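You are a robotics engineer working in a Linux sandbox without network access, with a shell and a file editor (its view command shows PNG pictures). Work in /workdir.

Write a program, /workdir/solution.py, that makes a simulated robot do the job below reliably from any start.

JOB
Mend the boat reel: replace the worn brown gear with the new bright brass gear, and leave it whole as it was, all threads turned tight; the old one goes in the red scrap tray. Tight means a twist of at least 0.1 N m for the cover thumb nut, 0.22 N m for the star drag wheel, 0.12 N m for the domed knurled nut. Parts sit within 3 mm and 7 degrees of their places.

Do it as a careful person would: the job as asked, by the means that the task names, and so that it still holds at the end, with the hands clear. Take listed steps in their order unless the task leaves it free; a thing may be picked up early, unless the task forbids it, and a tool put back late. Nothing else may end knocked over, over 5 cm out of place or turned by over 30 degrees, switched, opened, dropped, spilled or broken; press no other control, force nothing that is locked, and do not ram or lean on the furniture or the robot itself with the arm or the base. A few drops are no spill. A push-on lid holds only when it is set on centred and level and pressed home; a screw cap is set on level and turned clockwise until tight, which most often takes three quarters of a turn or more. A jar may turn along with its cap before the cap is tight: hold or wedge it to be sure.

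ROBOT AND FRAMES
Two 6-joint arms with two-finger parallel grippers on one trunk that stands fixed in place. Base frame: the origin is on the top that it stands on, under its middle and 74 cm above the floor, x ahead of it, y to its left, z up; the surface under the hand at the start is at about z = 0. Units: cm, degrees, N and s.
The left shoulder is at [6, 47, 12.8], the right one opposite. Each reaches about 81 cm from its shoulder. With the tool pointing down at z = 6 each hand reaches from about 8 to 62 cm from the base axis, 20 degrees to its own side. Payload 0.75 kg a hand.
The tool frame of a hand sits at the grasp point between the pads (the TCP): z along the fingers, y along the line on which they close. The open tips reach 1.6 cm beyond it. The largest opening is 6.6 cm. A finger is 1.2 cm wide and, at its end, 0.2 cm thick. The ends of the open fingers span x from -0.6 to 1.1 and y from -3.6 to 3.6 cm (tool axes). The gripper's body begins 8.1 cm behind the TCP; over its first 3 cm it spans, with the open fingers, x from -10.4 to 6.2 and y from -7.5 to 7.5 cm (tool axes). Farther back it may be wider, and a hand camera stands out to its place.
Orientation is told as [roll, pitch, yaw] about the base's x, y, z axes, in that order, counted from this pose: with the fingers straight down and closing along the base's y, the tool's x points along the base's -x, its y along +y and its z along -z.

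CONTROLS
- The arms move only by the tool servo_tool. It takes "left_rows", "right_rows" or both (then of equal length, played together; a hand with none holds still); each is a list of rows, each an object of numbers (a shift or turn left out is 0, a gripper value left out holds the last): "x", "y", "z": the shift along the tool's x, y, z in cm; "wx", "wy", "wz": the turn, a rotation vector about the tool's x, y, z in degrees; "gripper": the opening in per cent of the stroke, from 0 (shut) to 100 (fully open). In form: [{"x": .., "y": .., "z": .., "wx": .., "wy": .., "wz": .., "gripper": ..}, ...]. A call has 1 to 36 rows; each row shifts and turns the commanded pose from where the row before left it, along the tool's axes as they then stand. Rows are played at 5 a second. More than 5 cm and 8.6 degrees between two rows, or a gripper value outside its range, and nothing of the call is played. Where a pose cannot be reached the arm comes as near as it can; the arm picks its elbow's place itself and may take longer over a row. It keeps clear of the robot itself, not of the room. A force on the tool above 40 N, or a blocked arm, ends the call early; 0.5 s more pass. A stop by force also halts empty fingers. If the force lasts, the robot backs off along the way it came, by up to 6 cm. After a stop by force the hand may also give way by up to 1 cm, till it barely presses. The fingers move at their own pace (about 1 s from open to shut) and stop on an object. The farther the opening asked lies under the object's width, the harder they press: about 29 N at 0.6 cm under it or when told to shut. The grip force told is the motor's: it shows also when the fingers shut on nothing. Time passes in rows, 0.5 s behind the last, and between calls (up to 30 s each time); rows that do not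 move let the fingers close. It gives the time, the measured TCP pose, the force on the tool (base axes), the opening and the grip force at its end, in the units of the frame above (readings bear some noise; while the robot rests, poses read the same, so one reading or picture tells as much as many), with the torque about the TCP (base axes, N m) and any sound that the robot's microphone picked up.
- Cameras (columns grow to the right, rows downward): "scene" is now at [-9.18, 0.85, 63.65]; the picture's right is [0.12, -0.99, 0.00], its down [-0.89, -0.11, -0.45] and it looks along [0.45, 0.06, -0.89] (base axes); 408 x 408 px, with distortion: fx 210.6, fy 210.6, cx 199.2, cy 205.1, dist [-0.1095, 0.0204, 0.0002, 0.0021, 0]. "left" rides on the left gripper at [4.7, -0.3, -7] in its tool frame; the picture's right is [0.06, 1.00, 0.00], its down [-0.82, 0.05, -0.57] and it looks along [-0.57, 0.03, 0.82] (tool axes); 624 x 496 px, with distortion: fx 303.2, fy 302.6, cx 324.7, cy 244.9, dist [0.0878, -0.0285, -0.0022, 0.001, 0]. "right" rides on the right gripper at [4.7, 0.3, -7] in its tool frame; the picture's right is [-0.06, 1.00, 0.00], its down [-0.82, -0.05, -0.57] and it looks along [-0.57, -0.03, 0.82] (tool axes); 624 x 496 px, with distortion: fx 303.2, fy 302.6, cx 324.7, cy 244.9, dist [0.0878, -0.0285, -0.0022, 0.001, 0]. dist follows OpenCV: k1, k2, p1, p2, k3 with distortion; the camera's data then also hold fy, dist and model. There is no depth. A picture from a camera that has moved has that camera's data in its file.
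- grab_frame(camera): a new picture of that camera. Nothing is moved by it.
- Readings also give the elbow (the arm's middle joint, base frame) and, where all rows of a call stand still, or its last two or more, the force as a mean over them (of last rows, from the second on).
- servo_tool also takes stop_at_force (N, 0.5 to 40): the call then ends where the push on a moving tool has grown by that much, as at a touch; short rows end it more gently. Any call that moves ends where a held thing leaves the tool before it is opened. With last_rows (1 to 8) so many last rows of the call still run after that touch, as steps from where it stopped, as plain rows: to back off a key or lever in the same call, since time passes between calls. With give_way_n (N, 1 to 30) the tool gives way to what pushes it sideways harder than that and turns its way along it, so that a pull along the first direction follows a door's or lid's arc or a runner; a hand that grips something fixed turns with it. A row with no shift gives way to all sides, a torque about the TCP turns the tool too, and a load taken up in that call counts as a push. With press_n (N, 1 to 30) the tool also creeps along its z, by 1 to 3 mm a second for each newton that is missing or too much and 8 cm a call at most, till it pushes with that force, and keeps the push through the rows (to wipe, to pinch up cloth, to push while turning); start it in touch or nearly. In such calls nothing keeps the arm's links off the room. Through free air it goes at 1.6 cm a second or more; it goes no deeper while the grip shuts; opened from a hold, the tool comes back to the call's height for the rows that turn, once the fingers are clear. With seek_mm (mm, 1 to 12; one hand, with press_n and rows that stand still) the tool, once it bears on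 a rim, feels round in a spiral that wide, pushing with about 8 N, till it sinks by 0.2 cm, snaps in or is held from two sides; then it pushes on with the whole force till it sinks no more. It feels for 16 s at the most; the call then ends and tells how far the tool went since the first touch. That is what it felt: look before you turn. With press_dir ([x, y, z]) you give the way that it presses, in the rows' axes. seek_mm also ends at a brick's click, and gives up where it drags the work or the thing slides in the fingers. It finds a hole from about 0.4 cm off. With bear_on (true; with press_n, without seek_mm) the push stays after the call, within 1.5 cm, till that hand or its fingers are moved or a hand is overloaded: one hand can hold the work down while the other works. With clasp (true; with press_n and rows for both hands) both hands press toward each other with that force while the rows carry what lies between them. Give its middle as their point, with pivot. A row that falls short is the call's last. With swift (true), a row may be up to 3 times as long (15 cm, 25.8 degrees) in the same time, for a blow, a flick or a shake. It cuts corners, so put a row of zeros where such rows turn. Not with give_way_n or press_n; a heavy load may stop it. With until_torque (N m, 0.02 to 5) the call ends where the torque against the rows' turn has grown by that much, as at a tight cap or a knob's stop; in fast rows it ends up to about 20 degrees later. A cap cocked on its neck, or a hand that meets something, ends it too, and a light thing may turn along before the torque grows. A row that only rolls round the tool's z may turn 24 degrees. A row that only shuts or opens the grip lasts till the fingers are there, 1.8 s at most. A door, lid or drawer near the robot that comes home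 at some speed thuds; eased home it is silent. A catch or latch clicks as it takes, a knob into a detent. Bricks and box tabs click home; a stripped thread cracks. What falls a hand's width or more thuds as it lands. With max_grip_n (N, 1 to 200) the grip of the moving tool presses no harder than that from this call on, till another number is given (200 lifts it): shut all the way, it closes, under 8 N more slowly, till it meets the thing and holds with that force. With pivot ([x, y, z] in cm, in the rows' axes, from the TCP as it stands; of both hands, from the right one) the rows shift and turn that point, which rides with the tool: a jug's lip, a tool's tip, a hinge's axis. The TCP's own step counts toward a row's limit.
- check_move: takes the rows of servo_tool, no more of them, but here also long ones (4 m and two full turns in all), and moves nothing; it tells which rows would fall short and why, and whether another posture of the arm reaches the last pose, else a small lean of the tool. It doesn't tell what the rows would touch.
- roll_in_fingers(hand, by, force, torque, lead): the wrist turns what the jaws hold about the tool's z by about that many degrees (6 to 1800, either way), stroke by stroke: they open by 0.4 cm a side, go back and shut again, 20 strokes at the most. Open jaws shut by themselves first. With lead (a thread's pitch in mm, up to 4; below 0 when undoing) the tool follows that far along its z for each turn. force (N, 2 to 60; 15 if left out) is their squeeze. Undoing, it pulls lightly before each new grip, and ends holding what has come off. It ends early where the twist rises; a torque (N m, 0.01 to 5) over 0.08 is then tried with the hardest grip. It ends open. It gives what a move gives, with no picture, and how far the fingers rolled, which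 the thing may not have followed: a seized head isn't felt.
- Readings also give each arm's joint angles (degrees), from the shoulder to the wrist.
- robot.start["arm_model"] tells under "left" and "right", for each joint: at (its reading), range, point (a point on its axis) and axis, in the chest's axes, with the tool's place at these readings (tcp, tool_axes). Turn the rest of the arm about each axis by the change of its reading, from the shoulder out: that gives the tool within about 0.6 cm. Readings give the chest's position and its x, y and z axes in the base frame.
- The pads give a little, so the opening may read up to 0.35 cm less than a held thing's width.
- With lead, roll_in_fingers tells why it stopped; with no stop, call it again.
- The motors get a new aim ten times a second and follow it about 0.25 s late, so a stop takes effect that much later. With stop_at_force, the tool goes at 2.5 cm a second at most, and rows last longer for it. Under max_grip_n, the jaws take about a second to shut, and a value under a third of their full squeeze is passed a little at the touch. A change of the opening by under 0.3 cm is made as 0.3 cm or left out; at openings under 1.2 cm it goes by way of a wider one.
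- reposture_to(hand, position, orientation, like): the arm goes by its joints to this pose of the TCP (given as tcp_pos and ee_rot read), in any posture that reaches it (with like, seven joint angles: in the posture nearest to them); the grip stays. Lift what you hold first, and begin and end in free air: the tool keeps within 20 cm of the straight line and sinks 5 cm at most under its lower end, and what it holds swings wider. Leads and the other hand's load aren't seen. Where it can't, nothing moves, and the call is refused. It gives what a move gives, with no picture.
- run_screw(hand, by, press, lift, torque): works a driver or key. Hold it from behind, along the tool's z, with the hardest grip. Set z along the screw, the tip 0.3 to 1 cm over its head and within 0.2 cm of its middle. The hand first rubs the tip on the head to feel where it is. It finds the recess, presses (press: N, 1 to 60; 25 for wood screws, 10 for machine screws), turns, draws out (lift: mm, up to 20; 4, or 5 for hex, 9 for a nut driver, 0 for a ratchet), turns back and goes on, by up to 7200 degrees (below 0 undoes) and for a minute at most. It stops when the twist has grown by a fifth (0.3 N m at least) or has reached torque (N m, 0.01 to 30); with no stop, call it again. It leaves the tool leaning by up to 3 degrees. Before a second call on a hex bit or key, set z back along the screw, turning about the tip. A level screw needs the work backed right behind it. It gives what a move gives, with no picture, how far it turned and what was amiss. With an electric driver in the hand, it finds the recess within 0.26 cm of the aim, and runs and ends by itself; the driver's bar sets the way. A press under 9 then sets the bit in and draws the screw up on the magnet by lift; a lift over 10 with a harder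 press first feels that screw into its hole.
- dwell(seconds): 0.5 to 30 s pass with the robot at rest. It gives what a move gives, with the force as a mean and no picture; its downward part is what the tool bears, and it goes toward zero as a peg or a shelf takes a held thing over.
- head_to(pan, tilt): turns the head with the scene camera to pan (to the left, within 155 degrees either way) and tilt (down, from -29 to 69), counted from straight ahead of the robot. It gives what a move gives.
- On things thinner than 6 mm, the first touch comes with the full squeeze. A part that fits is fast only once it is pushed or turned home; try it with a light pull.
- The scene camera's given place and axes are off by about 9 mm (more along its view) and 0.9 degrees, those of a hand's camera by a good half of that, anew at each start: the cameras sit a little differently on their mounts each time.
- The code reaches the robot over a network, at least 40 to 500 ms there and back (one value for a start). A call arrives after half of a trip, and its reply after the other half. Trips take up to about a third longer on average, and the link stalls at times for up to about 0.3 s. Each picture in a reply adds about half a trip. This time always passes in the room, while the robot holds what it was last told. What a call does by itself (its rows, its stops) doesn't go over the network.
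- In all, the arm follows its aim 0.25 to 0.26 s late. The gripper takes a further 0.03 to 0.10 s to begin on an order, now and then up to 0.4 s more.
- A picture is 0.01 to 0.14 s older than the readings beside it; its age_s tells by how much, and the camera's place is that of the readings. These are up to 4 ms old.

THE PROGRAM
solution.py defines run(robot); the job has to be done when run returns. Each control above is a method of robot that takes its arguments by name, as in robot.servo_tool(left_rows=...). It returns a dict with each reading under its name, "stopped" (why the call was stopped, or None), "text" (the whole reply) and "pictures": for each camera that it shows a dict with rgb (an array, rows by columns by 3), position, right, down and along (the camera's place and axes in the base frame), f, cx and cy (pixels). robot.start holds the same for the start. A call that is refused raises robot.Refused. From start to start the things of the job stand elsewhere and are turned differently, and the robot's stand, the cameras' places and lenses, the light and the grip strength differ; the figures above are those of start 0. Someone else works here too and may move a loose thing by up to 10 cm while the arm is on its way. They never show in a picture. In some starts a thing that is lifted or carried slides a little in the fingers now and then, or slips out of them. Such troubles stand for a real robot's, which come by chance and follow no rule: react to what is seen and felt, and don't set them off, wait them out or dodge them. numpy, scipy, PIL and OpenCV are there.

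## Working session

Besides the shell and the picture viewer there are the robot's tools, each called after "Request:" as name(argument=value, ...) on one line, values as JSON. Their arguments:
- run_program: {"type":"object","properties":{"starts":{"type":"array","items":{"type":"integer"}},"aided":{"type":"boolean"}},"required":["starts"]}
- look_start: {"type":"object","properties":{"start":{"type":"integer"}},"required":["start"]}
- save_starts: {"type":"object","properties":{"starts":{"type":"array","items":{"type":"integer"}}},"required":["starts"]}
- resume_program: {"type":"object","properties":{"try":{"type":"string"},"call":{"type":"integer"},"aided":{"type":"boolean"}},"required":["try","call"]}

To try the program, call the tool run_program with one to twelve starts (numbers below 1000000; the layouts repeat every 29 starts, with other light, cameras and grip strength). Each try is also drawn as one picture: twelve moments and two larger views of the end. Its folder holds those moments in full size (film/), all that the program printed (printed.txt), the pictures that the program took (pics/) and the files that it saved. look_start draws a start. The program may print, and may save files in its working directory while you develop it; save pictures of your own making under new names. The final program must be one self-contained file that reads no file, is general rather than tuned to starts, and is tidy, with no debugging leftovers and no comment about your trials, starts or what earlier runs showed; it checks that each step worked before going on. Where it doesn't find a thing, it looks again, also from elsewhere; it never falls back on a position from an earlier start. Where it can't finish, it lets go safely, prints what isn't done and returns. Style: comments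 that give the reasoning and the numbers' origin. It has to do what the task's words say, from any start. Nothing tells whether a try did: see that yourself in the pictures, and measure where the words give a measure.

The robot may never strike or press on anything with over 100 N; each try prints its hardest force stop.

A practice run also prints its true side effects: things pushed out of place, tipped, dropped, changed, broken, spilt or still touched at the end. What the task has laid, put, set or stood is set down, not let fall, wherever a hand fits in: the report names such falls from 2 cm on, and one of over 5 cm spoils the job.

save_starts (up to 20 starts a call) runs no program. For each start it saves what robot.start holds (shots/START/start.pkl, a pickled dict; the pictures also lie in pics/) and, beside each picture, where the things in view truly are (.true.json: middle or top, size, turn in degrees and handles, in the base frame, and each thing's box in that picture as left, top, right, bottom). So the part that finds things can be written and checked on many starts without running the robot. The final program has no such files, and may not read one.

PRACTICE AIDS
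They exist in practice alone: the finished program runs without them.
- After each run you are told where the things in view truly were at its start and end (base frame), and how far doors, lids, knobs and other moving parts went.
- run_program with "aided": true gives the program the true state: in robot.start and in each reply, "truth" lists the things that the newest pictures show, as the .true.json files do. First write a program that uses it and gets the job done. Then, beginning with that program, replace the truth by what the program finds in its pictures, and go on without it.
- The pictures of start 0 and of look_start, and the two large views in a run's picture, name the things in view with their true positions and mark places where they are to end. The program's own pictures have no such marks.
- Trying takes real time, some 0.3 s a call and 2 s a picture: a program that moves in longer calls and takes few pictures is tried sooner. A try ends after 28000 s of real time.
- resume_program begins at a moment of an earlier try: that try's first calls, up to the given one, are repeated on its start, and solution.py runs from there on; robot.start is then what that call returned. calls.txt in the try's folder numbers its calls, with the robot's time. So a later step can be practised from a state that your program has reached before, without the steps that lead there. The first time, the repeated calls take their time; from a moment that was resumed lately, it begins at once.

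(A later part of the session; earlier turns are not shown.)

```bash
cd /workdir && cat src/d_models.py; cat dev/lg.py; cat dev/hooks.py; cat dev/main.py
```

```text
# ----------------------------------------------------------------------------
# The reel and its parts. All sizes were measured in close-up pictures.
# The reel's frame lies on the bench under the shaft, with y toward the studs;
# a part's frame lies at its foot, on the axis of its hole.
# ----------------------------------------------------------------------------

STUDS = [(2.1, 4.13), (-2.1, 4.13)]
SPOOL = (0, 2.51)
SHAFT_TOP, STUD_TOP = 15.6, 11.5
PITCH = 0.1     # of all the threads


def drum(stuff, z0, z1, radius, top=None, at=(0, 0), edges="bts", corners=32, **options):
    return Solid(stuff, z0, z1, circle(radius, at, corners), circle(top or radius, at, corners), edges, **options)


def ring(z, radius, at=(0, 0), edges="T"):
    """The rim of a hole or washer, on a top ("T") or an underside ("B")."""
    return drum("ring", z - 0.01, z, radius, at=at, edges=edges, corners=int(8 + 16 * radius))


def cover_plan(inset):
    points = np.vstack([circle(2.37 - inset, corners=96)] + [circle(0.78 - inset, at) for at in STUDS])
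    hull = cv2.convexHull(points.astype(np.float32))[:, 0].astype(float)
    hull = np.vstack([hull, hull[:1]])
    way = np.r_[0, np.cumsum(np.linalg.norm(np.diff(hull, axis=0), axis=1))]
    marks = np.arange(80) * way[-1] / 80
    return np.c_[np.interp(marks, way, hull[:, 0]), np.interp(marks, way, hull[:, 1])]


FRAME = [Solid("cream", 0, 1.15, box(-6.22, 9.29, -4.34, 9.36), edges="bt", per_side=20),
         Solid("cream", 1.15, 8.2, box(5.5, 8.41, 0.92, 4.1), edges="ts", per_side=6, per_upright=6),
         drum("steel", 1.15, 7.94, 4.85, at=SPOOL, edges="", corners=16),
         drum("maroon", 7.94, 8.4, 4.94, at=SPOOL, edges="bt", corners=96),
         drum("brass", 8.4, 13.9, 0.5, edges="ts", corners=20, per_upright=12),
         drum("steel", 13.9, 15.3, 0.31, edges="s", corners=20, per_upright=5)]
FRAME += [drum("steel", 10.7, 11.4, 0.25, at=at, edges="s", corners=12) for at in STUDS]

DOME = [drum("brass", -0.05, 1.25, 1.02, edges="Bts", per_upright=5), drum("brass", 1.25, 1.5, 1.02, 0.6, edges="ts"),
        ring(-0.05, 0.42, edges="B")]
NUT = [drum("steel", 0.27, 1.37, 1.01, edges="BTs"), ring(1.37, 0.29),
       drum("hub", 0, 0.27, 0.51, edges="B", corners=20), ring(0, 0.27, edges="B")]
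SLEEVE = [drum("white", 0, 2.4, 0.9, edges="BTs", per_upright=6), ring(2.4, 0.54), ring(0, 0.54, edges="B")]
HANDLE = [Solid("steel", 0.3, 0.48, box(-0.6, 0.6, -5.82, 5.82), edges="bt", per_side=24),
          drum("steel", 0, 0.57, 0.91, edges="bT"), ring(0.57, 0.33)]
HANDLE += [drum("black", *sizes, at=(0, y), edges=edges, corners=20) for y in (5.13, -5.13)
           for sizes, edges in (((1.06, 2.86, 0.77, 1.04), "bts"), ((2.86, 3.3, 1.04, 0.86), "ts"))]
KNOB_GRIPS = [hand_down((0, y, 3.9), yaw) for y in (5.13, -5.13) for yaw in (0, 180)]     # to stand it up
STAR = [Solid("brass", 0.11, 0.86, np.array([[0.7, -0.58], [2.91, -0.29], [2.91, 0.29], [0.7, 0.58]]),
              edges="bt", per_side=6).moved(upright(yaw=72 * k - 90)) for k in range(5)]
STAR += [drum("brass", 0, 1.04, 1.15, edges="bT"), ring(1.04, 0.67)]
COVER = [Solid("maroon", 0, 2.0, cover_plan(0), per_side=2), Solid("maroon", 2.0, 2.2, cover_plan(0.25), edges="t"),
         drum("steel", 2.2, 2.92, 1.43, edges="T"), ring(2.92, 0.97)] + [ring(2.2, 0.32, at) for at in STUDS]
WORN_GEAR = [drum("brown", 0, 0.97, 1.8, edges="Bt", corners=48), ring(0.99, 1.5),
             drum("hub", 0.97, 1.44, 1.02, edges="T"), ring(1.44, 0.54), ring(0, 0.54, edges="B")]
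NEW_GEAR = [drum("teeth", 0, 1.0, 1.84, edges="T", corners=36), drum("hub", 1.0, 1.48, 0.99, edges="T"),
            ring(1.48, 0.57), drum("teeth", 0, 0.01, 1.78, edges="B", corners=36), ring(0, 0.57, edges="B")]


class Part:
    """A loose part: its shape, its seat on the reel, and how it is held.

    `grips` are poses of the hand in the part's frame, `width` is what the jaws read on it,
    `period` the turn after which it looks the same (0 if it is round). A threaded part has
    a `thread` length, and has to be turned `tight` (N m). After a fall it may lie at one of its
    `leans`; a `reversible` part is as good upside down."""

    def __init__(self, name, solids, seat, grips, width, period=0, thread=0.0, tight=0.0,
                 leans=(0, 90, 180), reversible=False):
        self.name, self.solids, self.seat, self.width = name, solids, pose(seat), width
        self.period, self.thread, self.tight = period, thread, tight
        self.keyed = period >= 180      # it has to go back turned as it was
        self.grips = [upright(yaw=yaw) @ grip for yaw in np.arange(0, 360, period or 15) for grip in grips]
        self.crank = spacing(grips[0][:3, 3], 0)
        self.opening = min(STROKE, 1.15 * width + 0.9)
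        self.pin_top = STUD_TOP if solids in (NUT, COVER) else SHAFT_TOP
        self.points = np.vstack([points for solid in solids for points in (solid.corners, solid.samples[:, :3])])
        self.middle = (self.points.min(0) + self.points.max(0)) / 2
        self.radius = np.linalg.norm((self.points - self.middle)[:, :2], axis=1).max()
        self.turns, self.undone = 360 * thread / PITCH, 0.0     # degrees from the seat: to the thread's end, and now
        self.leans, self.flip, self.tumbled = leans, 180 if reversible else 360, False
        self.is_at("reel", self.seat)

    def attitudes(self, step):
        """The ways it may lie, at headings that many degrees apart."""
        return [upright(yaw=yaw) @ pose(axes=rot([0, np.radians(lean), 0]))
                for lean in (self.leans if self.tumbled else [0])
                for yaw in np.arange(0, 360 if lean == 90 else self.period or 1, step if lean == 90 else 12)]

    @property
    def skew(self):
        """How far the fingers that hold it are pitched off its axis."""
        return wrap(np.degrees(np.arctan2(self.pose[0, 2], -self.pose[2, 2])), self.flip)

    def is_at(self, where, m):
        """Its pose is kept in the frame of the "reel" or the "hand"; in the base frame when it
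        is on the "bench", and when it is "lost" (then it tells where it was last)."""
        self.where, self.pose = where, m


def reel_parts():
    """From the top down. The fingertips reach 1.6 cm beyond the TCP: each grip leaves them
    just clear of the part below. The star is taken by the tips of two arms; the line between
    them passes its axis by 0.6 cm, which is half a pad's width."""
    def at(*place, yaw=0):
        return [hand_down(place, yaw)]
    return [Part("domed nut", DOME, (0, 0, 14.5), at(0, 0, 1.9), 1.96, thread=0.6, tight=0.12),
            Part("handle", HANDLE, (0, 0, 13.9), at(0, -0.2, 1.6, yaw=-90), 1.72, 180, leans=(0, 90)),
            Part("star drag wheel", STAR, (0, 0, 12.7), at(0, -0.45, 1.6, yaw=90), 5.46, 72, 0.4, 0.22, (0,), True),
            Part("spacer sleeve", SLEEVE, (0, 0, 10.3), at(0, 0, 3.0), 1.68, leans=(0, 90), reversible=True),
            Part("far thumb nut", NUT, (*STUDS[0], 10.6), at(0, 0, 1.85), 1.85, thread=0.6, tight=0.1),
            Part("near thumb nut", NUT, (*STUDS[1], 10.6), at(0, 0, 1.85), 1.85, thread=0.6, tight=0.1),
            Part("cover", COVER, (0, 0, 8.4), at(0, 0.6, 2.3, yaw=-90) + at(0, 1.25, 2.3, yaw=90), 4.96, 360),
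            Part("worn gear", WORN_GEAR, (0, 0, 8.8), at(0, 0, 1.8), 3.7, reversible=True),
            Part("new gear", NEW_GEAR, (0, 0, 8.8), at(0, 0, 1.8), 3.7)]


import sys,re
d='/workdir/runs/'+sys.argv[1]; L=open(d+'/log.txt').read().split('\n')
for a in sys.argv[2:]:
    a,b=map(int,a.split('-')); print('--',sys.argv[1],a,b)
    for l in L:
        m=re.match(r'\[(\d+)\]',l)
        if m and a<=int(m[1])<=b: print(re.sub(r'\s+',' ',l).replace('; the commanded pose is now the measured one','').replace("{'until_torque': ","{").replace('the torque grew by the amount asked','torque').replace('servo_tool ','')[:200])
import pickle, time
np.set_printoptions(precision=2,suppress=True,linewidth=200)
LOG=None; NPIC=[0]; NCALL=[0]
def log(*a):
    global LOG
    if LOG is None: LOG=open('log.txt','w')
    print(f'[{NCALL[0]}]',*a,file=LOG); LOG.flush()
def d6(M): return np.r_[M[:3,3],np.degrees(rotvec(M))]
def err6(a,G): return np.r_[a.pose[:3,3]-G[:3,3],np.degrees(rotvec(a.pose@inv(G)))]
def extra(r): return ' | '.join(l for l in r['text'].split('\n') if not l.startswith(('left_','right_','time','chest','head','left joints','right joints','taken','stops so far')))
class Spy:
    def __init__(s,r): s.r=r; s.start=r.start; s.Refused=r.Refused; s.truth=r.start.get('truth'); s.pic=None
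    def __getattr__(s,n):
        def f(**k):
            r=getattr(s.r,n)(**k); NCALL[0]+=1
            if n=='grab_frame': s.truth=r.get('truth'); s.pic=r['pictures'][k['camera']]
            e=extra(r)[:90] if n=='check_move' and 'short' in r['text'] else '' if n=='check_move' else extra(r)
            if e: log('   >>',n,{a:b for a,b in k.items() if 'rows' not in a},e)
            return r
        return f
_look=Hand.look
def look(s):
    v=_look(s); p=s.robot.pic; v.name=f'p{NCALL[0]:04d}'; v.raw=p['rgb']
    d={k:x for k,x in p.items() if k!='rgb'}; d.update(truth=s.robot.truth,side=s.side,joints=s.joints,offsets=s.offsets,mount=s.mount,place=v.place,width=s.width,tool=s.pose,reel=getattr(s,'reel',None))
    pickle.dump(d,open(v.name+'.pkl','wb')); cv2.imwrite(v.name+'.png',p['rgb'][:,:,::-1])
    return v
Hand.look=look
def tr(a,*names): return [(t['name'][:9],t['centre'],t['yaw'],t['tilt']) for t in a.robot.truth or [] if 'centre' in t and any(n in t['name'] for n in names)]
def sh(a,tag):
    m=inv(a.reel)@a.pose if getattr(a,'reel',None) is not None else a.pose
    log(tag,'t',a.reply['time'],m[:3,3],'tilt',np.degrees(m[:2,2]),'yaw %.1f'%yaw_of(m),'F',a.read('wrist_force'),'Tz',a.read('wrist_torque')[2],'w',a.width,a.read('gripper_force'))
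REC=[]
_play=Arm.play
def play(s,path,opening=None,**k):
    q0=s.joints.copy(); a0=s.aim.copy(); r=_play(s,path,opening,**k)
    m,J=s.forward(s.joints,True); J=J.copy(); J[:3]/=100
    w=np.r_[s.read('wrist_force'),s.read('wrist_torque')]
    REC.append(dict(n=NCALL[0],side=s.side,t=s.reply['time'],q0=q0,a0=a0,path=np.array(path),q=s.joints.copy(),w=w,tau=J.T@w,J=J,m=m,stopped=r,k=k,opening=opening,width=s.width,tag=TAG[0]))
    return r
TAG=['']
Arm.play=play
def dump(): pickle.dump(REC,open('rec.pkl','wb'))
import base64,zlib
def save_state(name,**objs):
    keep={}
    for k,o in objs.items(): keep[k]={a:b for a,b in o.__dict__.items() if a not in('robot','reply')} if hasattr(o,'__dict__') else o
    keep['n']=NCALL[0]; pickle.dump(keep,open(f'state_{name}.pkl','wb')); log('CHECKPOINT',name); dump()
def load_hand(robot,d):
    h=object.__new__(Hand); h.__dict__.update(d); h.robot=robot; h.reply=robot.start
    h.limits=Hand(robot.first,h.side).limits if 0 else np.radians(np.array([[-175,175],[-104,70],[2,178],[-175,175],[9,126],[-175,175]])+[6,-6])
    if 'senses' not in d:
        h.frame=pose(); h.senses=k=np.array([1,1,1,1,1,h.sign]); h.axes=h.axes*k[:,None]
        for n in('zero','joints','aim','pushed','offsets'): setattr(h,n,getattr(h,n)*k)
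    return h
KEYS={'domed nut':'domed','handle':'twin','star drag wheel':'star','spacer sleeve':'sleeve','far thumb nut':'thumb','near thumb nut':'thumb','cover':'case','worn gear':'worn','new gear':'bright'}
def truth(job,part): return 'TRUE '+' '.join(f"{t['centre']} y{t['yaw']:.0f} t{t['tilt']}" for t in job.robot.truth or [] if 'centre' in t and KEYS[part.name] in t['name'])
PEEK=[False]
def peek(job,part):
    if not PEEK[0]: return ''
    return job.hand.look().name+' '+truth(job,part)
def TWISTS(part): return [1.5*part.tight]*2
def save_job(job,k):
    H=[{a:b for a,b in h.__dict__.items() if a not in('robot','reply')} for h in job.hands]
    o=job.overview
    pickle.dump(dict(H=H,hand=job.hands.index(job.hand),parts=[(p.where,p.pose) for p in job.parts],undone=[p.undone for p in job.parts],reel=job.reel,tray=job.tray,err=job.scene_error,bare=o.bare,foreign=o.foreign,k=k,n=NCALL[0]),open(f'state_{k}.pkl','wb')); log('CHECKPOINT',k,'t',job.hand.reply['time']); dump()
def load_job(robot,S):
    job=Job(robot); job.hands=[load_hand(robot,h) for h in S['H']]; job.hand=job.hands[S['hand']]; NCALL[0]=S['n']
    for p,x,u in zip(job.parts,S['parts'],S.get('undone',[0]*9)): p.is_at(*x); p.undone=u
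    job.reel,job.tray,job.scene_error=S['reel'],S['tray'],S['err']; job.overview=object.__new__(Overview); job.overview.bare,job.overview.foreign=S['bare'],S['foreign']; return job
LAST=99
def run(robot):
    robot=Spy(robot)
    if 'STATE_BYTES' in globals(): S=pickle.loads(STATE_BYTES); job=load_job(robot,S); k0=S['k']
    else: job=Job(robot); job.find_reel(); k0=0
    try:
        for k,(step,part) in list(enumerate(job.plan()))[k0:LAST]:
            save_job(job,k); log('STEP',step.__name__,part.name); job.do(step,part)
        save_job(job,k+1); job.leave(); log('DONE'); print('DONE')
    except Exception as t: import traceback; log(traceback.format_exc()); log('GAVE UP',t); print('GAVE UP',t)
    finally: dump()
```

```bash
cd /workdir && python3 dev/lg.py 049_start293 105-420 | cut -c1-190 | head -120; ls runs/049_start293 | head -80
```

```text
-- 049_start293 105 420
[121] lift handle True 1.69 [-3.6 11.9 -9.1]
[121] spot handle [ 2.5 16.5 0. ] 1.3
[122] easiest 0.1 0 -15
[123] >> {} heard: thud | stopped in row 8 (left hand): the held thing left the tool
[123] TROUBLE the left arm was stopped on its way (stopped in row 8 (left hand): the held thing left the tool)
[127] search handle p0127 [(0.37, array([16.13, 3.48, 0.4 ]), 0)] TRUE [-0.3, 10.3, 1.0] y-50 t87
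[130] search handle p0130 [(0.37, array([16.13, 3.48, 0.4 ]), 0)] TRUE [-0.3, 10.3, 1.0] y-50 t87
[133] search handle p0133 [(0.39, array([ 0.05, 10.69, 1.45]), 90)] TRUE [-0.3, 10.3, 1.0] y-50 t87
[136] search handle scene [(0.5, array([-11.43, 12.61, 1.45]), 90)] TRUE [-0.3, 10.3, 1.0] y-50 t87
[138] search handle scene [(0.53, array([21.08, 7.27, 2.2 ]), 90)] TRUE [-0.3, 10.3, 1.0] y-50 t87
[140] search handle scene [(0.53, array([21.08, 7.27, 2.2 ]), 90)] TRUE [-0.3, 10.3, 1.0] y-50 t87
[142] search handle p0142 [(0.53, array([21.08, 7.27, 2.2 ]), 90)] TRUE [-0.3, 10.3, 1.0] y-50 t87
[144] search handle p0144 [(0.53, array([21.08, 7.27, 2.2 ]), 90)] TRUE [-0.3, 10.3, 1.0] y-50 t87
[146] search handle p0146 [(0.53, array([21.08, 7.27, 2.2 ]), 90)] TRUE [-0.3, 10.3, 1.0] y-50 t87
[156] cam right 0.9914893617021276 [ 5.67 0.2 -7.27 -26.55 -28.82 89.58]
[158] calib p0158 0.9 [ 1.12 -0.16 -0.03 -0.87 -1.42 0.3 ] [-0. 0.06 0.01 1.58 -0.42 0.01] [22.15 -0.1 -0.29]
[160] calib p0160 0.93 [-0.24 -0.1 -0.08 -0.23 -0.11 -0.13] [-0. -0.71 0.96 1.69 -0.72 0.87] [21.71 -0.4 0.48]
[162] calib p0162 0.9 [ 0.01 -0.02 0.21 0.02 -0.01 -0.04] [ 0. -0.25 0.49 1.71 -0.71 0.8 ] [21.78 -0.21 0.39]
[164] calib p0164 0.87 [ 0.09 0.26 -0.05 0.25 0.17 0.08] [-0. -0.39 0.68 1.68 -0.77 0.83] [21.79 -0.23 0.42]
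[166] calib p0166 0.92 [-0.04 0.01 0.01 0.08 -0.02 0.04] [ 0. -0.36 0.64 1.68 -0.73 0.91] [21.77 -0.22 0.52]
[168] search handle p0168 [(0.53, array([21.08, 7.27, 2.2 ]), 90)] TRUE [-0.3, 10.3, 1.0] y-50 t87
[170] search handle p0170 [(0.53, array([21.08, 7.27, 2.2 ]), 90)] TRUE [-0.3, 10.3, 1.0] y-50 t87
[172] search handle p0172 [(0.53, array([21.08, 7.27, 2.2 ]), 90)] TRUE [-0.3, 10.3, 1.0] y-50 t87
[175] easiest 5.1 0 0
[177] onbench p0177 handle 0.38 [21.39 10.24 1.12] lean 90 TRUE [-0.3, 10.3, 1.0] y-50 t87
[177] TROUBLE the handle is not where it was
[182] onpin p0182 handle 0.22 [ -0. -0. -0.02 -0.06 -0.24 -78.59] TRUE [-0.3, 10.3, 1.0] y-50 t87
[182] search handle p0182 [(0.52, array([19.5 , -2.52, 9.45]), 90)] TRUE [-0.3, 10.3, 1.0] y-50 t87
[185] onpin p0185 handle 0.31 [ -0.01 -0. 0.62 0. -0.16 -23.76] TRUE [-0.3, 10.3, 1.0] y-50 t87
[185] search handle p0185 [(0.52, array([19.5 , -2.52, 9.45]), 90)] TRUE [-0.3, 10.3, 1.0] y-50 t87
[188] onpin p0188 handle 0.3 [ 0. -0. 0.2 0.45 -0.32 84.9 ] TRUE [-0.3, 10.3, 1.0] y-50 t87
[188] search handle p0188 [(0.52, array([19.5 , -2.52, 9.45]), 90)] TRUE [-0.3, 10.3, 1.0] y-50 t87
[191] search handle scene [(0.54, array([21.14, -4.9 , 2.2 ]), 90)] TRUE [-0.3, 10.3, 1.0] y-50 t87
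[193] search handle scene [(0.54, array([21.14, -4.9 , 2.2 ]), 90)] TRUE [-0.3, 10.3, 1.0] y-50 t87
[195] search handle scene [(0.54, array([21.14, -4.9 , 2.2 ]), 90)] TRUE [-0.3, 10.3, 1.0] y-50 t87
[197] search handle p0197 [(0.54, array([21.14, -4.9 , 2.2 ]), 90)] TRUE [-0.3, 10.3, 1.0] y-50 t87
[199] search handle p0199 [(0.54, array([21.14, -4.9 , 2.2 ]), 90)] TRUE [-0.3, 10.3, 1.0] y-50 t87
[201] search handle p0201 [(0.54, array([21.14, -4.9 , 2.2 ]), 90)] TRUE [-0.3, 10.3, 1.0] y-50 t87
[204] search handle p0204 [(0.54, array([21.14, -4.9 , 2.2 ]), 90)] TRUE [-0.3, 10.3, 1.0] y-50 t87
[206] search handle p0206 [(0.54, array([21.14, -4.9 , 2.2 ]), 90)] TRUE [-0.3, 10.3, 1.0] y-50 t87
[208] search handle p0208 [(0.54, array([21.14, -4.9 , 2.2 ]), 90)] TRUE [-0.3, 10.3, 1.0] y-50 t87
[211] easiest 8.8 0 0
[213] onbench p0213 handle 0.14 [21.66 0.05 15.58] lean 0 TRUE [-0.3, 10.3, 1.0] y-50 t87
[213] TROUBLE the handle is not where it was
[218] onpin p0218 handle 0.24 [ 0.01 -0. 0.85 -0.43 0.58 -86.65] TRUE [-0.3, 10.3, 1.0] y-50 t87
[218] search handle p0218 [(0.51, array([-11.53, 15.64, 1.45]), 90)] TRUE [-0.3, 10.3, 1.0] y-50 t87
[221] onpin p0221 handle 0.41 [ 0.01 0.01 0.16 -2.33 0.51 -2.21] TRUE [-0.3, 10.3, 1.0] y-50 t87
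[221] search handle p0221 [(0.51, array([-11.53, 15.64, 1.45]), 90)] TRUE [-0.3, 10.3, 1.0] y-50 t87
[224] onpin p0224 handle 0.34 [ 0.01 0. -0.12 -0.01 0.42 27.95] TRUE [-0.3, 10.3, 1.0] y-50 t87
[224] search handle p0224 [(0.51, array([-11.53, 15.64, 1.45]), 90)] TRUE [-0.3, 10.3, 1.0] y-50 t87
[227] search handle scene [(0.51, array([-11.53, 15.64, 1.45]), 90)] TRUE [-0.3, 10.3, 1.0] y-50 t87
[229] search handle scene [(0.51, array([-11.53, 15.64, 1.45]), 90)] TRUE [-0.3, 10.3, 1.0] y-50 t87
[231] search handle scene [(0.51, array([23.83, -4.83, 2.2 ]), 90)] TRUE [-0.3, 10.3, 1.0] y-50 t87
[233] search handle p0233 [(0.51, array([23.83, -4.83, 2.2 ]), 90)] TRUE [-0.3, 10.3, 1.0] y-50 t87
[235] search handle p0235 [(0.51, array([23.83, -4.83, 2.2 ]), 90)] TRUE [-0.3, 10.3, 1.0] y-50 t87
[237] search handle p0237 [(0.51, array([23.83, -4.83, 2.2 ]), 90)] TRUE [-0.3, 10.3, 1.0] y-50 t87
[240] search handle p0240 [(0.51, array([23.83, -4.83, 2.2 ]), 90)] TRUE [-0.3, 10.3, 1.0] y-50 t87
[242] search handle p0242 [(0.51, array([23.83, -4.83, 2.2 ]), 90)] TRUE [-0.3, 10.3, 1.0] y-50 t87
[244] search handle p0244 [(0.51, array([23.83, -4.83, 2.2 ]), 90)] TRUE [-0.3, 10.3, 1.0] y-50 t87
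[247] easiest 8.7 0 0
[249] onbench p0249 handle 0.18 [21.8 -0.04 15.27] lean 0 TRUE [-0.3, 10.3, 1.0] y-50 t87
[249] TROUBLE the handle is not where it was
[254] onpin p0254 handle 0.17 [ -0. 0. 0.75 0.19 -0.17 -87.54] TRUE [-0.3, 10.3, 1.0] y-50 t87
[254] search handle p0254 [(0.51, array([22.63, -3.27, 2.2 ]), 90)] TRUE [-0.3, 10.3, 1.0] y-50 t87
[257] onpin p0257 handle 0.31 [-0. 0.01 0.22 -0.81 -0.09 17.71] TRUE [-0.3, 10.3, 1.0] y-50 t87
[257] search handle p0257 [(0.51, array([22.63, -3.27, 2.2 ]), 90)] TRUE [-0.3, 10.3, 1.0] y-50 t87
[260] onpin p0260 handle 0.34 [-0.01 -0. 0.28 -0.28 -0.41 77.49] TRUE [-0.3, 10.3, 1.0] y-50 t87
[260] search handle p0260 [(0.51, array([22.63, -3.27, 2.2 ]), 90)] TRUE [-0.3, 10.3, 1.0] y-50 t87
[263] search handle scene [(0.51, array([22.63, -3.27, 2.2 ]), 90)] TRUE [-0.3, 10.3, 1.0] y-50 t87
[265] search handle scene [(0.51, array([22.63, -3.27, 2.2 ]), 90)] TRUE [-0.3, 10.3, 1.0] y-50 t87
[267] search handle scene [(0.51, array([22.63, -3.27, 2.2 ]), 90)] TRUE [-0.3, 10.3, 1.0] y-50 t87
[269] search handle p0269 [(0.51, array([22.63, -3.27, 2.2 ]), 90)] TRUE [-0.3, 10.3, 1.0] y-50 t87
[271] search handle p0271 [(0.51, array([22.63, -3.27, 2.2 ]), 90)] TRUE [-0.3, 10.3, 1.0] y-50 t87
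[273] search handle p0273 [(0.51, array([22.63, -3.27, 2.2 ]), 90)] TRUE [-0.3, 10.3, 1.0] y-50 t87
[276] search handle p0276 [(0.51, array([22.63, -3.27, 2.2 ]), 90)] TRUE [-0.3, 10.3, 1.0] y-50 t87
[278] search handle p0278 [(0.51, array([22.63, -3.27, 2.2 ]), 90)] TRUE [-0.3, 10.3, 1.0] y-50 t87
[280] search handle p0280 [(0.51, array([22.63, -3.27, 2.2 ]), 90)] TRUE [-0.3, 10.3, 1.0] y-50 t87
[282] easiest 7.9 0 30
[284] onbench p0284 handle 0.29 [24.84 -5.76 1.07] lean 90 TRUE [-0.3, 10.3, 1.0] y-50 t87
[284] TROUBLE the handle is not where it was
[289] onpin p0289 handle 0.3 [-0. 0. 0.24 -0.74 -0.22 40.05] TRUE [-0.3, 10.3, 1.0] y-50 t87
[289] search handle p0289 [(0.51, array([-11.53, 15.64, 1.45]), 90)] TRUE [-0.3, 10.3, 1.0] y-50 t87
[292] onpin p0292 handle 0.22 [ 0.01 0.01 -0.17 -1.2 -1.38 -84.53] TRUE [-0.3, 10.3, 1.0] y-50 t87
[292] search handle p0292 [(0.51, array([-11.53, 15.64, 1.45]), 90)] TRUE [-0.3, 10.3, 1.0] y-50 t87
[295] onpin p0295 handle 0.3 [-0. 0. 0.74 -0.06 -0.1 85.83] TRUE [-0.3, 10.3, 1.0] y-50 t87
[295] search handle p0295 [(0.51, array([-11.53, 15.64, 1.45]), 90)] TRUE [-0.3, 10.3, 1.0] y-50 t87
[298] search handle scene [(0.51, array([-11.53, 15.64, 1.45]), 90)] TRUE [-0.3, 10.3, 1.0] y-50 t87
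[300] search handle scene [(0.51, array([-11.53, 15.64, 1.45]), 90)] TRUE [-0.3, 10.3, 1.0] y-50 t87
[302] search handle scene [(0.51, array([-11.53, 15.64, 1.45]), 90)] TRUE [-0.3, 10.3, 1.0] y-50 t87
[304] search handle p0304 [(0.51, array([-11.53, 15.64, 1.45]), 90)] TRUE [-0.3, 10.3, 1.0] y-50 t87
[306] search handle p0306 [(0.51, array([-11.53, 15.64, 1.45]), 90)] TRUE [-0.3, 10.3, 1.0] y-50 t87
[308] search handle p0308 [(0.51, array([-11.53, 15.64, 1.45]), 90)] TRUE [-0.3, 10.3, 1.0] y-50 t87
[311] search handle p0311 [(0.51, array([-11.53, 15.64, 1.45]), 90)] TRUE [-0.3, 10.3, 1.0] y-50 t87
[313] search handle p0313 [(0.51, array([-11.53, 15.64, 1.45]), 90)] TRUE [-0.3, 10.3, 1.0] y-50 t87
[315] search handle p0315 [(0.51, array([-11.53, 15.64, 1.45]), 90)] TRUE [-0.3, 10.3, 1.0] y-50 t87
[318] easiest 4.1 0 0
[320] onbench p0320 handle 0.34 [-9.07 14.72 1.05] lean 90 TRUE [-0.3, 10.3, 1.0] y-50 t87
[320] TROUBLE the handle is not where it was
[325] search handle p0325 [(0.59, array([-10.7 , 18.62, 1.45]), 90)] TRUE [-0.3, 10.3, 1.0] y-50 t87
[328] search handle p0328 [(0.59, array([-10.7 , 18.62, 1.45]), 90)] TRUE [-0.3, 10.3, 1.0] y-50 t87
[331] search handle p0331 [(0.62, array([-10.8 , 10.31, 1.45]), 90)] TRUE [-0.3, 10.3, 1.0] y-50 t87
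[333] easiest 4.8 0 0
[335] onbench p0335 handle 0.23 [-10.93 11.26 1.66] lean 0 TRUE [-0.3, 10.3, 1.0] y-50 t87
[335] TROUBLE the handle is not where it was
[340] search handle p0340 [(0.59, array([-10.7 , 18.62, 1.45]), 90)] TRUE [-0.3, 10.3, 1.0] y-50 t87
[342] >> {} left hand out of reach, approached as far as the arm can: row 2 (row 2: the arm would meet the robot's body; short by 0.0 cm and 3.0 degrees)
[342] TROUBLE the left arm was stopped on its way (out of reach)
[344] >> {} left hand out of reach, approached as far as the arm can: row 1 (row 1: the arm would meet the robot's body; short by 0.8 cm and 0.0 degrees)
[347] search handle p0347 [(0.59, array([-10.7 , 18.62, 1.45]), 90)] TRUE [-0.3, 10.3, 1.0] y-50 t87
[349] >> {} left hand out of reach, approached as far as the arm can: row 3 (row 3: the arm would meet the robot's body; short by 0.0 cm and 4.0 degrees)
[349] TROUBLE the left arm was stopped on its way (out of reach)
[351] >> {} left hand out of reach, approached as far as the arm can: row 1 (row 1: the arm would meet the robot's body; short by 0.9 cm and 0.0 degrees)
[353] >> {} left hand out of reach, approached as far as the arm can: row 1 (row 1: the arm would meet the robot's body; short by 0.7 cm and 1.0 degrees)
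[353] TROUBLE the left arm was stopped on its way (out of reach)
[355] >> {} left hand out of reach, approached as far as the arm can: row 1 (row 1: the arm would meet the robot's body; short by 1.0 cm and 0.0 degrees)
[355] Traceback (most recent call last):
[355] GAVE UP the left arm was stopped on its way (out of reach)
calls.txt
film
film.png
log.txt
p0007.pkl
p0007.png
p0009.pkl
p0009.png
p0011.pkl
p0011.png
p0013.pkl
p0013.png
p0015.pkl
p0015.png
p0017.pkl
p0017.png
p0019.pkl
p0019.png
p0021.pkl
p0021.png
p0023.pkl
p0023.png
p0026.pkl
p0026.png
p0089.pkl
p0089.png
p0101.pkl
p0101.png
p0104.pkl
p0104.png
p0127.pkl
p0127.png
p0130.pkl
p0130.png
p0133.pkl
p0133.png
p0142.pkl
p0142.png
p0144.pkl
p0144.png
p0146.pkl
p0146.png
p0150.pkl
p0150.png
p0152.pkl
p0152.png
p0154.pkl
p0154.png
p0156.pkl
p0156.png
p0158.pkl
p0158.png
p0160.pkl
p0160.png
p0162.pkl
p0162.png
p0164.pkl
p0164.png
p0166.pkl
p0166.png
p0168.pkl
p0168.png
p0170.pkl
p0170.png
p0172.pkl
p0172.png
p0177.pkl
p0177.png
p0182.pkl
p0182.png
p0185.pkl
p0185.png
p0188.pkl
p0188.png
p0197.pkl
p0197.png
p0199.pkl
p0199.png
p0201.pkl
p0201.png
```

```bash
cd /workdir && cat dev/mont.py; ls runs/049_start293/pics | head -40; cat src/f_bench.py
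```

```text
import sys,cv2,numpy as np
# usage: mont.py out cols scale files...
out,cols,sc=sys.argv[1],int(sys.argv[2]),float(sys.argv[3]); fs=sys.argv[4:]
ims=[]
for f in fs:
    im=cv2.imread(f); im=cv2.resize(im,None,fx=sc,fy=sc,interpolation=cv2.INTER_AREA if sc<1 else cv2.INTER_CUBIC)
    cv2.putText(im,f.split('/')[-1][:-4],(4,im.shape[0]-6),0,0.45,(0,255,255),1); ims.append(im)
h=max(i.shape[0] for i in ims); w=max(i.shape[1] for i in ims)
rows=(len(ims)+cols-1)//cols
M=np.zeros((rows*h,cols*w,3),np.uint8)
for k,im in enumerate(ims): M[k//cols*h:k//cols*h+im.shape[0],k%cols*w:k%cols*w+im.shape[1]]=im
cv2.imwrite(out,M)
000_left.json
000_left.png
000_right.json
000_right.png
000_scene.json
000_scene.png
005_scene.json
005_scene.png
009_left.json
009_left.png
011_left.json
011_left.png
013_left.json
013_left.png
016_left.json
016_left.png
018_left.json
018_left.png
021_left.json
021_left.png
023_left.json
023_left.png
026_left.json
026_left.png
028_left.json
028_left.png
032_left.json
032_left.png
111_left.json
111_left.png
124_left.json
124_left.png
128_left.json
128_left.png
153_left.json
153_left.png
157_left.json
157_left.png
161_left.json
161_left.png
# ----------------------------------------------------------------------------
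# The bench: what lies where, and where there is room
# ----------------------------------------------------------------------------

CELL = 0.5
CELLS = np.stack(np.meshgrid(np.arange(-12, 52, CELL), np.arange(-52, 52, CELL), [0.0], indexing="ij"), -1)[:, :, 0]


def cell_of(points):
    index = np.round((np.asarray(points)[..., :2] - CELLS[0, 0, :2]) / CELL).astype(int)
    return tuple(np.clip(index, 0, np.array(CELLS.shape[:2]) - 1).T)


def disc(radius):
    return cv2.getStructuringElement(cv2.MORPH_ELLIPSE, (2 * int(radius / CELL) + 1,) * 2)


class Overview:
    """A map of the bench from one picture of the scene camera."""

    def __init__(self, view):
        self.view = view
        pixels = view.where(CELLS)
        red, yellow, light = (cv2.GaussianBlur(lookup(image, pixels), (0, 0), 0.6)
                              for image in (view.redness, view.yellowness, view.rgb[..., 1]))
        # The bench is the least red third of what lies in front of the robot.
        near = (spacing(CELLS, (15, 0, 0)) < 25) & (light > 0.6 * np.median(light))
        bench = near & (red < np.percentile(red[near], 35))
        light = light / np.median(light[bench])
        self.bare = ((np.abs(red - np.median(red[bench])) < 0.028) & (np.abs(yellow - np.median(yellow[bench])) < 0.04)
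                     & (light > 0.55) & view.shows(pixels))
        # The leaflets and the other reel's board are white, and unlike any of our parts they
        # cover over 40 square cm. What lies on them is not ours.
        white = ~self.bare & (red < 0.08) & (yellow < 0.13) & (light > 0.7)
        white = cv2.morphologyEx(white.astype(np.uint8), cv2.MORPH_OPEN, disc(0.5))
        _, patches, sizes, _ = cv2.connectedComponentsWithStats(white)
        white[sizes[patches, cv2.CC_STAT_AREA] * CELL ** 2 < 40] = 0
        self.foreign = cv2.morphologyEx(cv2.morphologyEx(white, cv2.MORPH_CLOSE, disc(5)), cv2.MORPH_OPEN, disc(4)) > 0

    def red_patches(self, height):
        """Middle and sides of every sizeable red patch, taken to lie at that height."""
        red = self.view.tinted("red", self.view.where(CELLS + [0, 0, height])).astype(np.uint8)
        red = cv2.morphologyEx(red, cv2.MORPH_CLOSE, disc(1))
        for contour in cv2.findContours(red, cv2.RETR_EXTERNAL, cv2.CHAIN_APPROX_NONE)[0]:
            (y, x), sides, _ = cv2.minAreaRect(contour)
            if min(sides) * CELL > 4:
                yield CELLS[0, 0] + [x * CELL, y * CELL, 0], np.sort(sides) * CELL, cv2.contourArea(contour) * CELL ** 2

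    def reel(self, solids):
        """The reel's pose: its outline is tried at every heading on every red patch."""
        view, tries = self.view, []
        for middle, _, _ in self.red_patches(8.4):
            for yaw in range(0, 360, 15):
                guess = upright(middle, yaw) @ pose((-SPOOL[0], -SPOOL[1], 0))
                tries.append(slide_level(view, guess, solids, (*SPOOL, 8.4), 3))
        guesses = [inv(view.place) @ guess for guess, _ in sorted(tries, key=lambda t: -t[1])[:4]]
        fits = [Fit(view, m, solids, [], m, np.array([2, 2, 0.5, 0.5, 0.5, 10])) for m in guesses]
        best = max(fits, key=lambda fit: fit.quality, default=None)
        if best and best.quality > 0.55:
            m = view.place @ best.m
            return upright(m[:3, 3] * [1, 1, 0], yaw_of(m))
        return None

    def tray(self):
        """The middle of the scrap tray's floor: a full red rectangle of 10 by 12 cm."""
        for middle, sides, area in self.red_patches(1.5):
            if np.abs(sides - [10, 12]).max() < 1.6 and area > 0.87 * sides.prod():
                return middle + [0, 0, 0.4]
        return None


def slide_level(view, guess, solids, middle, radius):
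    """Like slide, for a pose in the base frame that keeps its height and attitude; radius in cm."""
    m = inv(view.place) @ guess
    found, score = slide(view, m, solids, view.screens, 2 + radius * view.focal[0] / max(apply(m, middle)[2], 1))
    eye, before = view.place[:3, 3], apply(guess, middle)
    ray = apply(view.place @ found, middle) - eye
    return pose(eye + ray * (before[2] - eye[2]) / min(ray[2], -1e-3) - before) @ guess, score


def resting(part, place, attitude):
    """The part's pose when it lies in that attitude with its middle over the place."""
    middle = apply(attitude, part.middle)
    return pose(np.subtract(place, [middle[0], middle[1], apply(attitude, part.points)[:, 2].min()])) @ attitude


def floor_under(view, part, m, ledges):
    """The height of what a part lies on; one view of the part itself hardly shows it.

    The colour round it does: the yellow board is 8 mm thick, the red tray's floor 4 mm. A
    fallen part may also lie on one of the ledges (solids)."""
    middle, eye = apply(m, part.middle), view.place[:3, 3]
    low_eye = eye - [0, 0, middle[2] - apply(m, part.points)[:, 2].min()]
    for ledge in sorted(ledges, key=lambda ledge: -ledge.corners[:, 2].max()):
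        top = ledge.corners[:, 2].max()
        if ledge.gaps((low_eye + (middle - eye) * (top - low_eye[2]) / (middle - eye)[2])[None])[0] < 0.05:
            return top, False
    around = np.c_[circle(part.radius + 0.6, middle[:2]), np.full(32, 0.4)]
    yellow, red = (view.share(stuff, around) for stuff in ("brass", "red"))
    return 0.8 * (yellow > 0.5) + 0.4 * (red > 0.5), 0.1 < yellow < 0.9


def bore_shows(view, m):
    """Does the domed nut turn its dark bore to the camera? Its outline is much the same either way up."""
    mouth, face = (np.median(lookup(view.rgb[..., 1], view.pixel(apply(m, np.c_[circle(radius), np.zeros(32)]))[None]))
                   for radius in (0.15, 0.7))
    return inv(m)[2, 3] < 0 and mouth < 0.6 * face


def locate(view, part, radius, ledges):
    """The best fit to a loose part near its last pose. It may have been turned, it may have
    tumbled, and on the edge of something it may lean."""
    def slid(guess, within):
        return slide_level(view, guess, part.solids, part.middle, within)

    def fit(guess, *doubt):
        m = inv(view.place) @ slid(guess, 1)[0]
        return Fit(view, m, part.solids, view.screens, m, np.array(doubt), (7, 5, 4, 3, 2, 2))

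    def lying(rough):
        floor, on_edge = floor_under(view, part, rough, ledges if part.tumbled else [])
        eye, middle = view.place[:3, 3], apply(rough, part.middle)
        middle += (eye - middle) * (floor - apply(rough, part.points)[:, 2].min()) / (eye - middle)[2]
        level = resting(part, [*middle[:2], floor], settled(rough))
        up = np.abs(level[2, :3])       # in the part's own axes
        return fit(level, *(1 - 0.8 * up), *(1 + 14 * up)), level, on_edge

    def merit(candidate):       # in doubt it has not moved, and it is upright
        flat, level, _ = candidate
        bore = part.solids is DOME and bore_shows(view, flat.m)
        return flat.evidence + 0.01 * (candidate is found[0]) + 0.03 * level[2, 2] + 0.2 * bore

    rough = slid(part.pose, radius)[0]
    found = [lying(part.pose), lying(rough)]
    if part.tumbled or found[1][0].quality < 0.6:
        place = [*apply(part.pose, part.middle)[:2], apply(part.pose, part.points)[:, 2].min()]
        tries = [slid(resting(part, place, attitude), radius) for attitude in part.attitudes(15)]
        tries.sort(key=lambda t: -t[1])
        for lean in part.leans:
            found += map(lying, [guess for guess, _ in tries if abs(lean_of(guess) - lean) < 1][:4])
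    flat, level, on_edge = max(found, key=merit)
    if (flat.quality > 0.6 or view.washed_out) and not on_edge:
        return flat
    middle = pose(apply(level, part.middle))
    tilts = [middle @ pose((0, 0, 0.55 * side), rot(0.3 * np.r_[axis, 0])) @ inv(middle) @ level
             for axis in circle(1, corners=6) for side in [1 if apply(level, part.points)[:, 2].min() < 0.6 else -0.4]]
    leaning = [fit(guess, 1, 1, 0.4, 10, 10, 15) for guess in [rough] + tilts if lean_of(inv(level) @ guess) < 45]
    return max([flat] + [f for f in leaning if f.quality > 0.55], key=lambda f: f.quality + 0.08 * (f is flat))


def sightings_of(part, view, tiles, allowed):
    """Scores and poses, near these points, at which the view seems to show the part; `allowed` marks cells."""
    near = cv2.dilate(allowed.astype(np.uint8), disc(2)) > 0
    tiles = tiles[near[cell_of(tiles)] & view.sees(tiles + [0, 0, 1], 10)]
    if not len(tiles):
        return []
    busy = cv2.dilate(np.max(view.edge_maps(), 0), np.ones((25, 25)))
    tiles = tiles[lookup(busy, view.where(tiles)[None] + BORDER)[0] > 0.5]
    tries = [slide_level(view, resting(part, tile, attitude), part.solids, part.middle, 2)
             for tile in tiles for attitude in part.attitudes(40)]
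    found = []
    for guess, score in sorted(tries, key=lambda t: -t[1]):
        m, middle = inv(view.place) @ guess, apply(guess, part.middle)
        if score > 0.3 and allowed[cell_of(middle)] and view.sees(middle[None])[0]:
            fit = Fit(view, m, part.solids, view.screens, m, np.array([0.5, 0.5, 0.5, 8, 8, 8]), (4, 3, 2))
            tiny = part.radius * view.focal[0] / m[2, 3] < 4.2     # pixels: any speck may look like that
            found.append(((score + fit.quality) / 2 * min(1, fit.tint + 0.2) * (0.8 if tiny else 1), guess))
        if len(found) == 60:
            break
    return found
```

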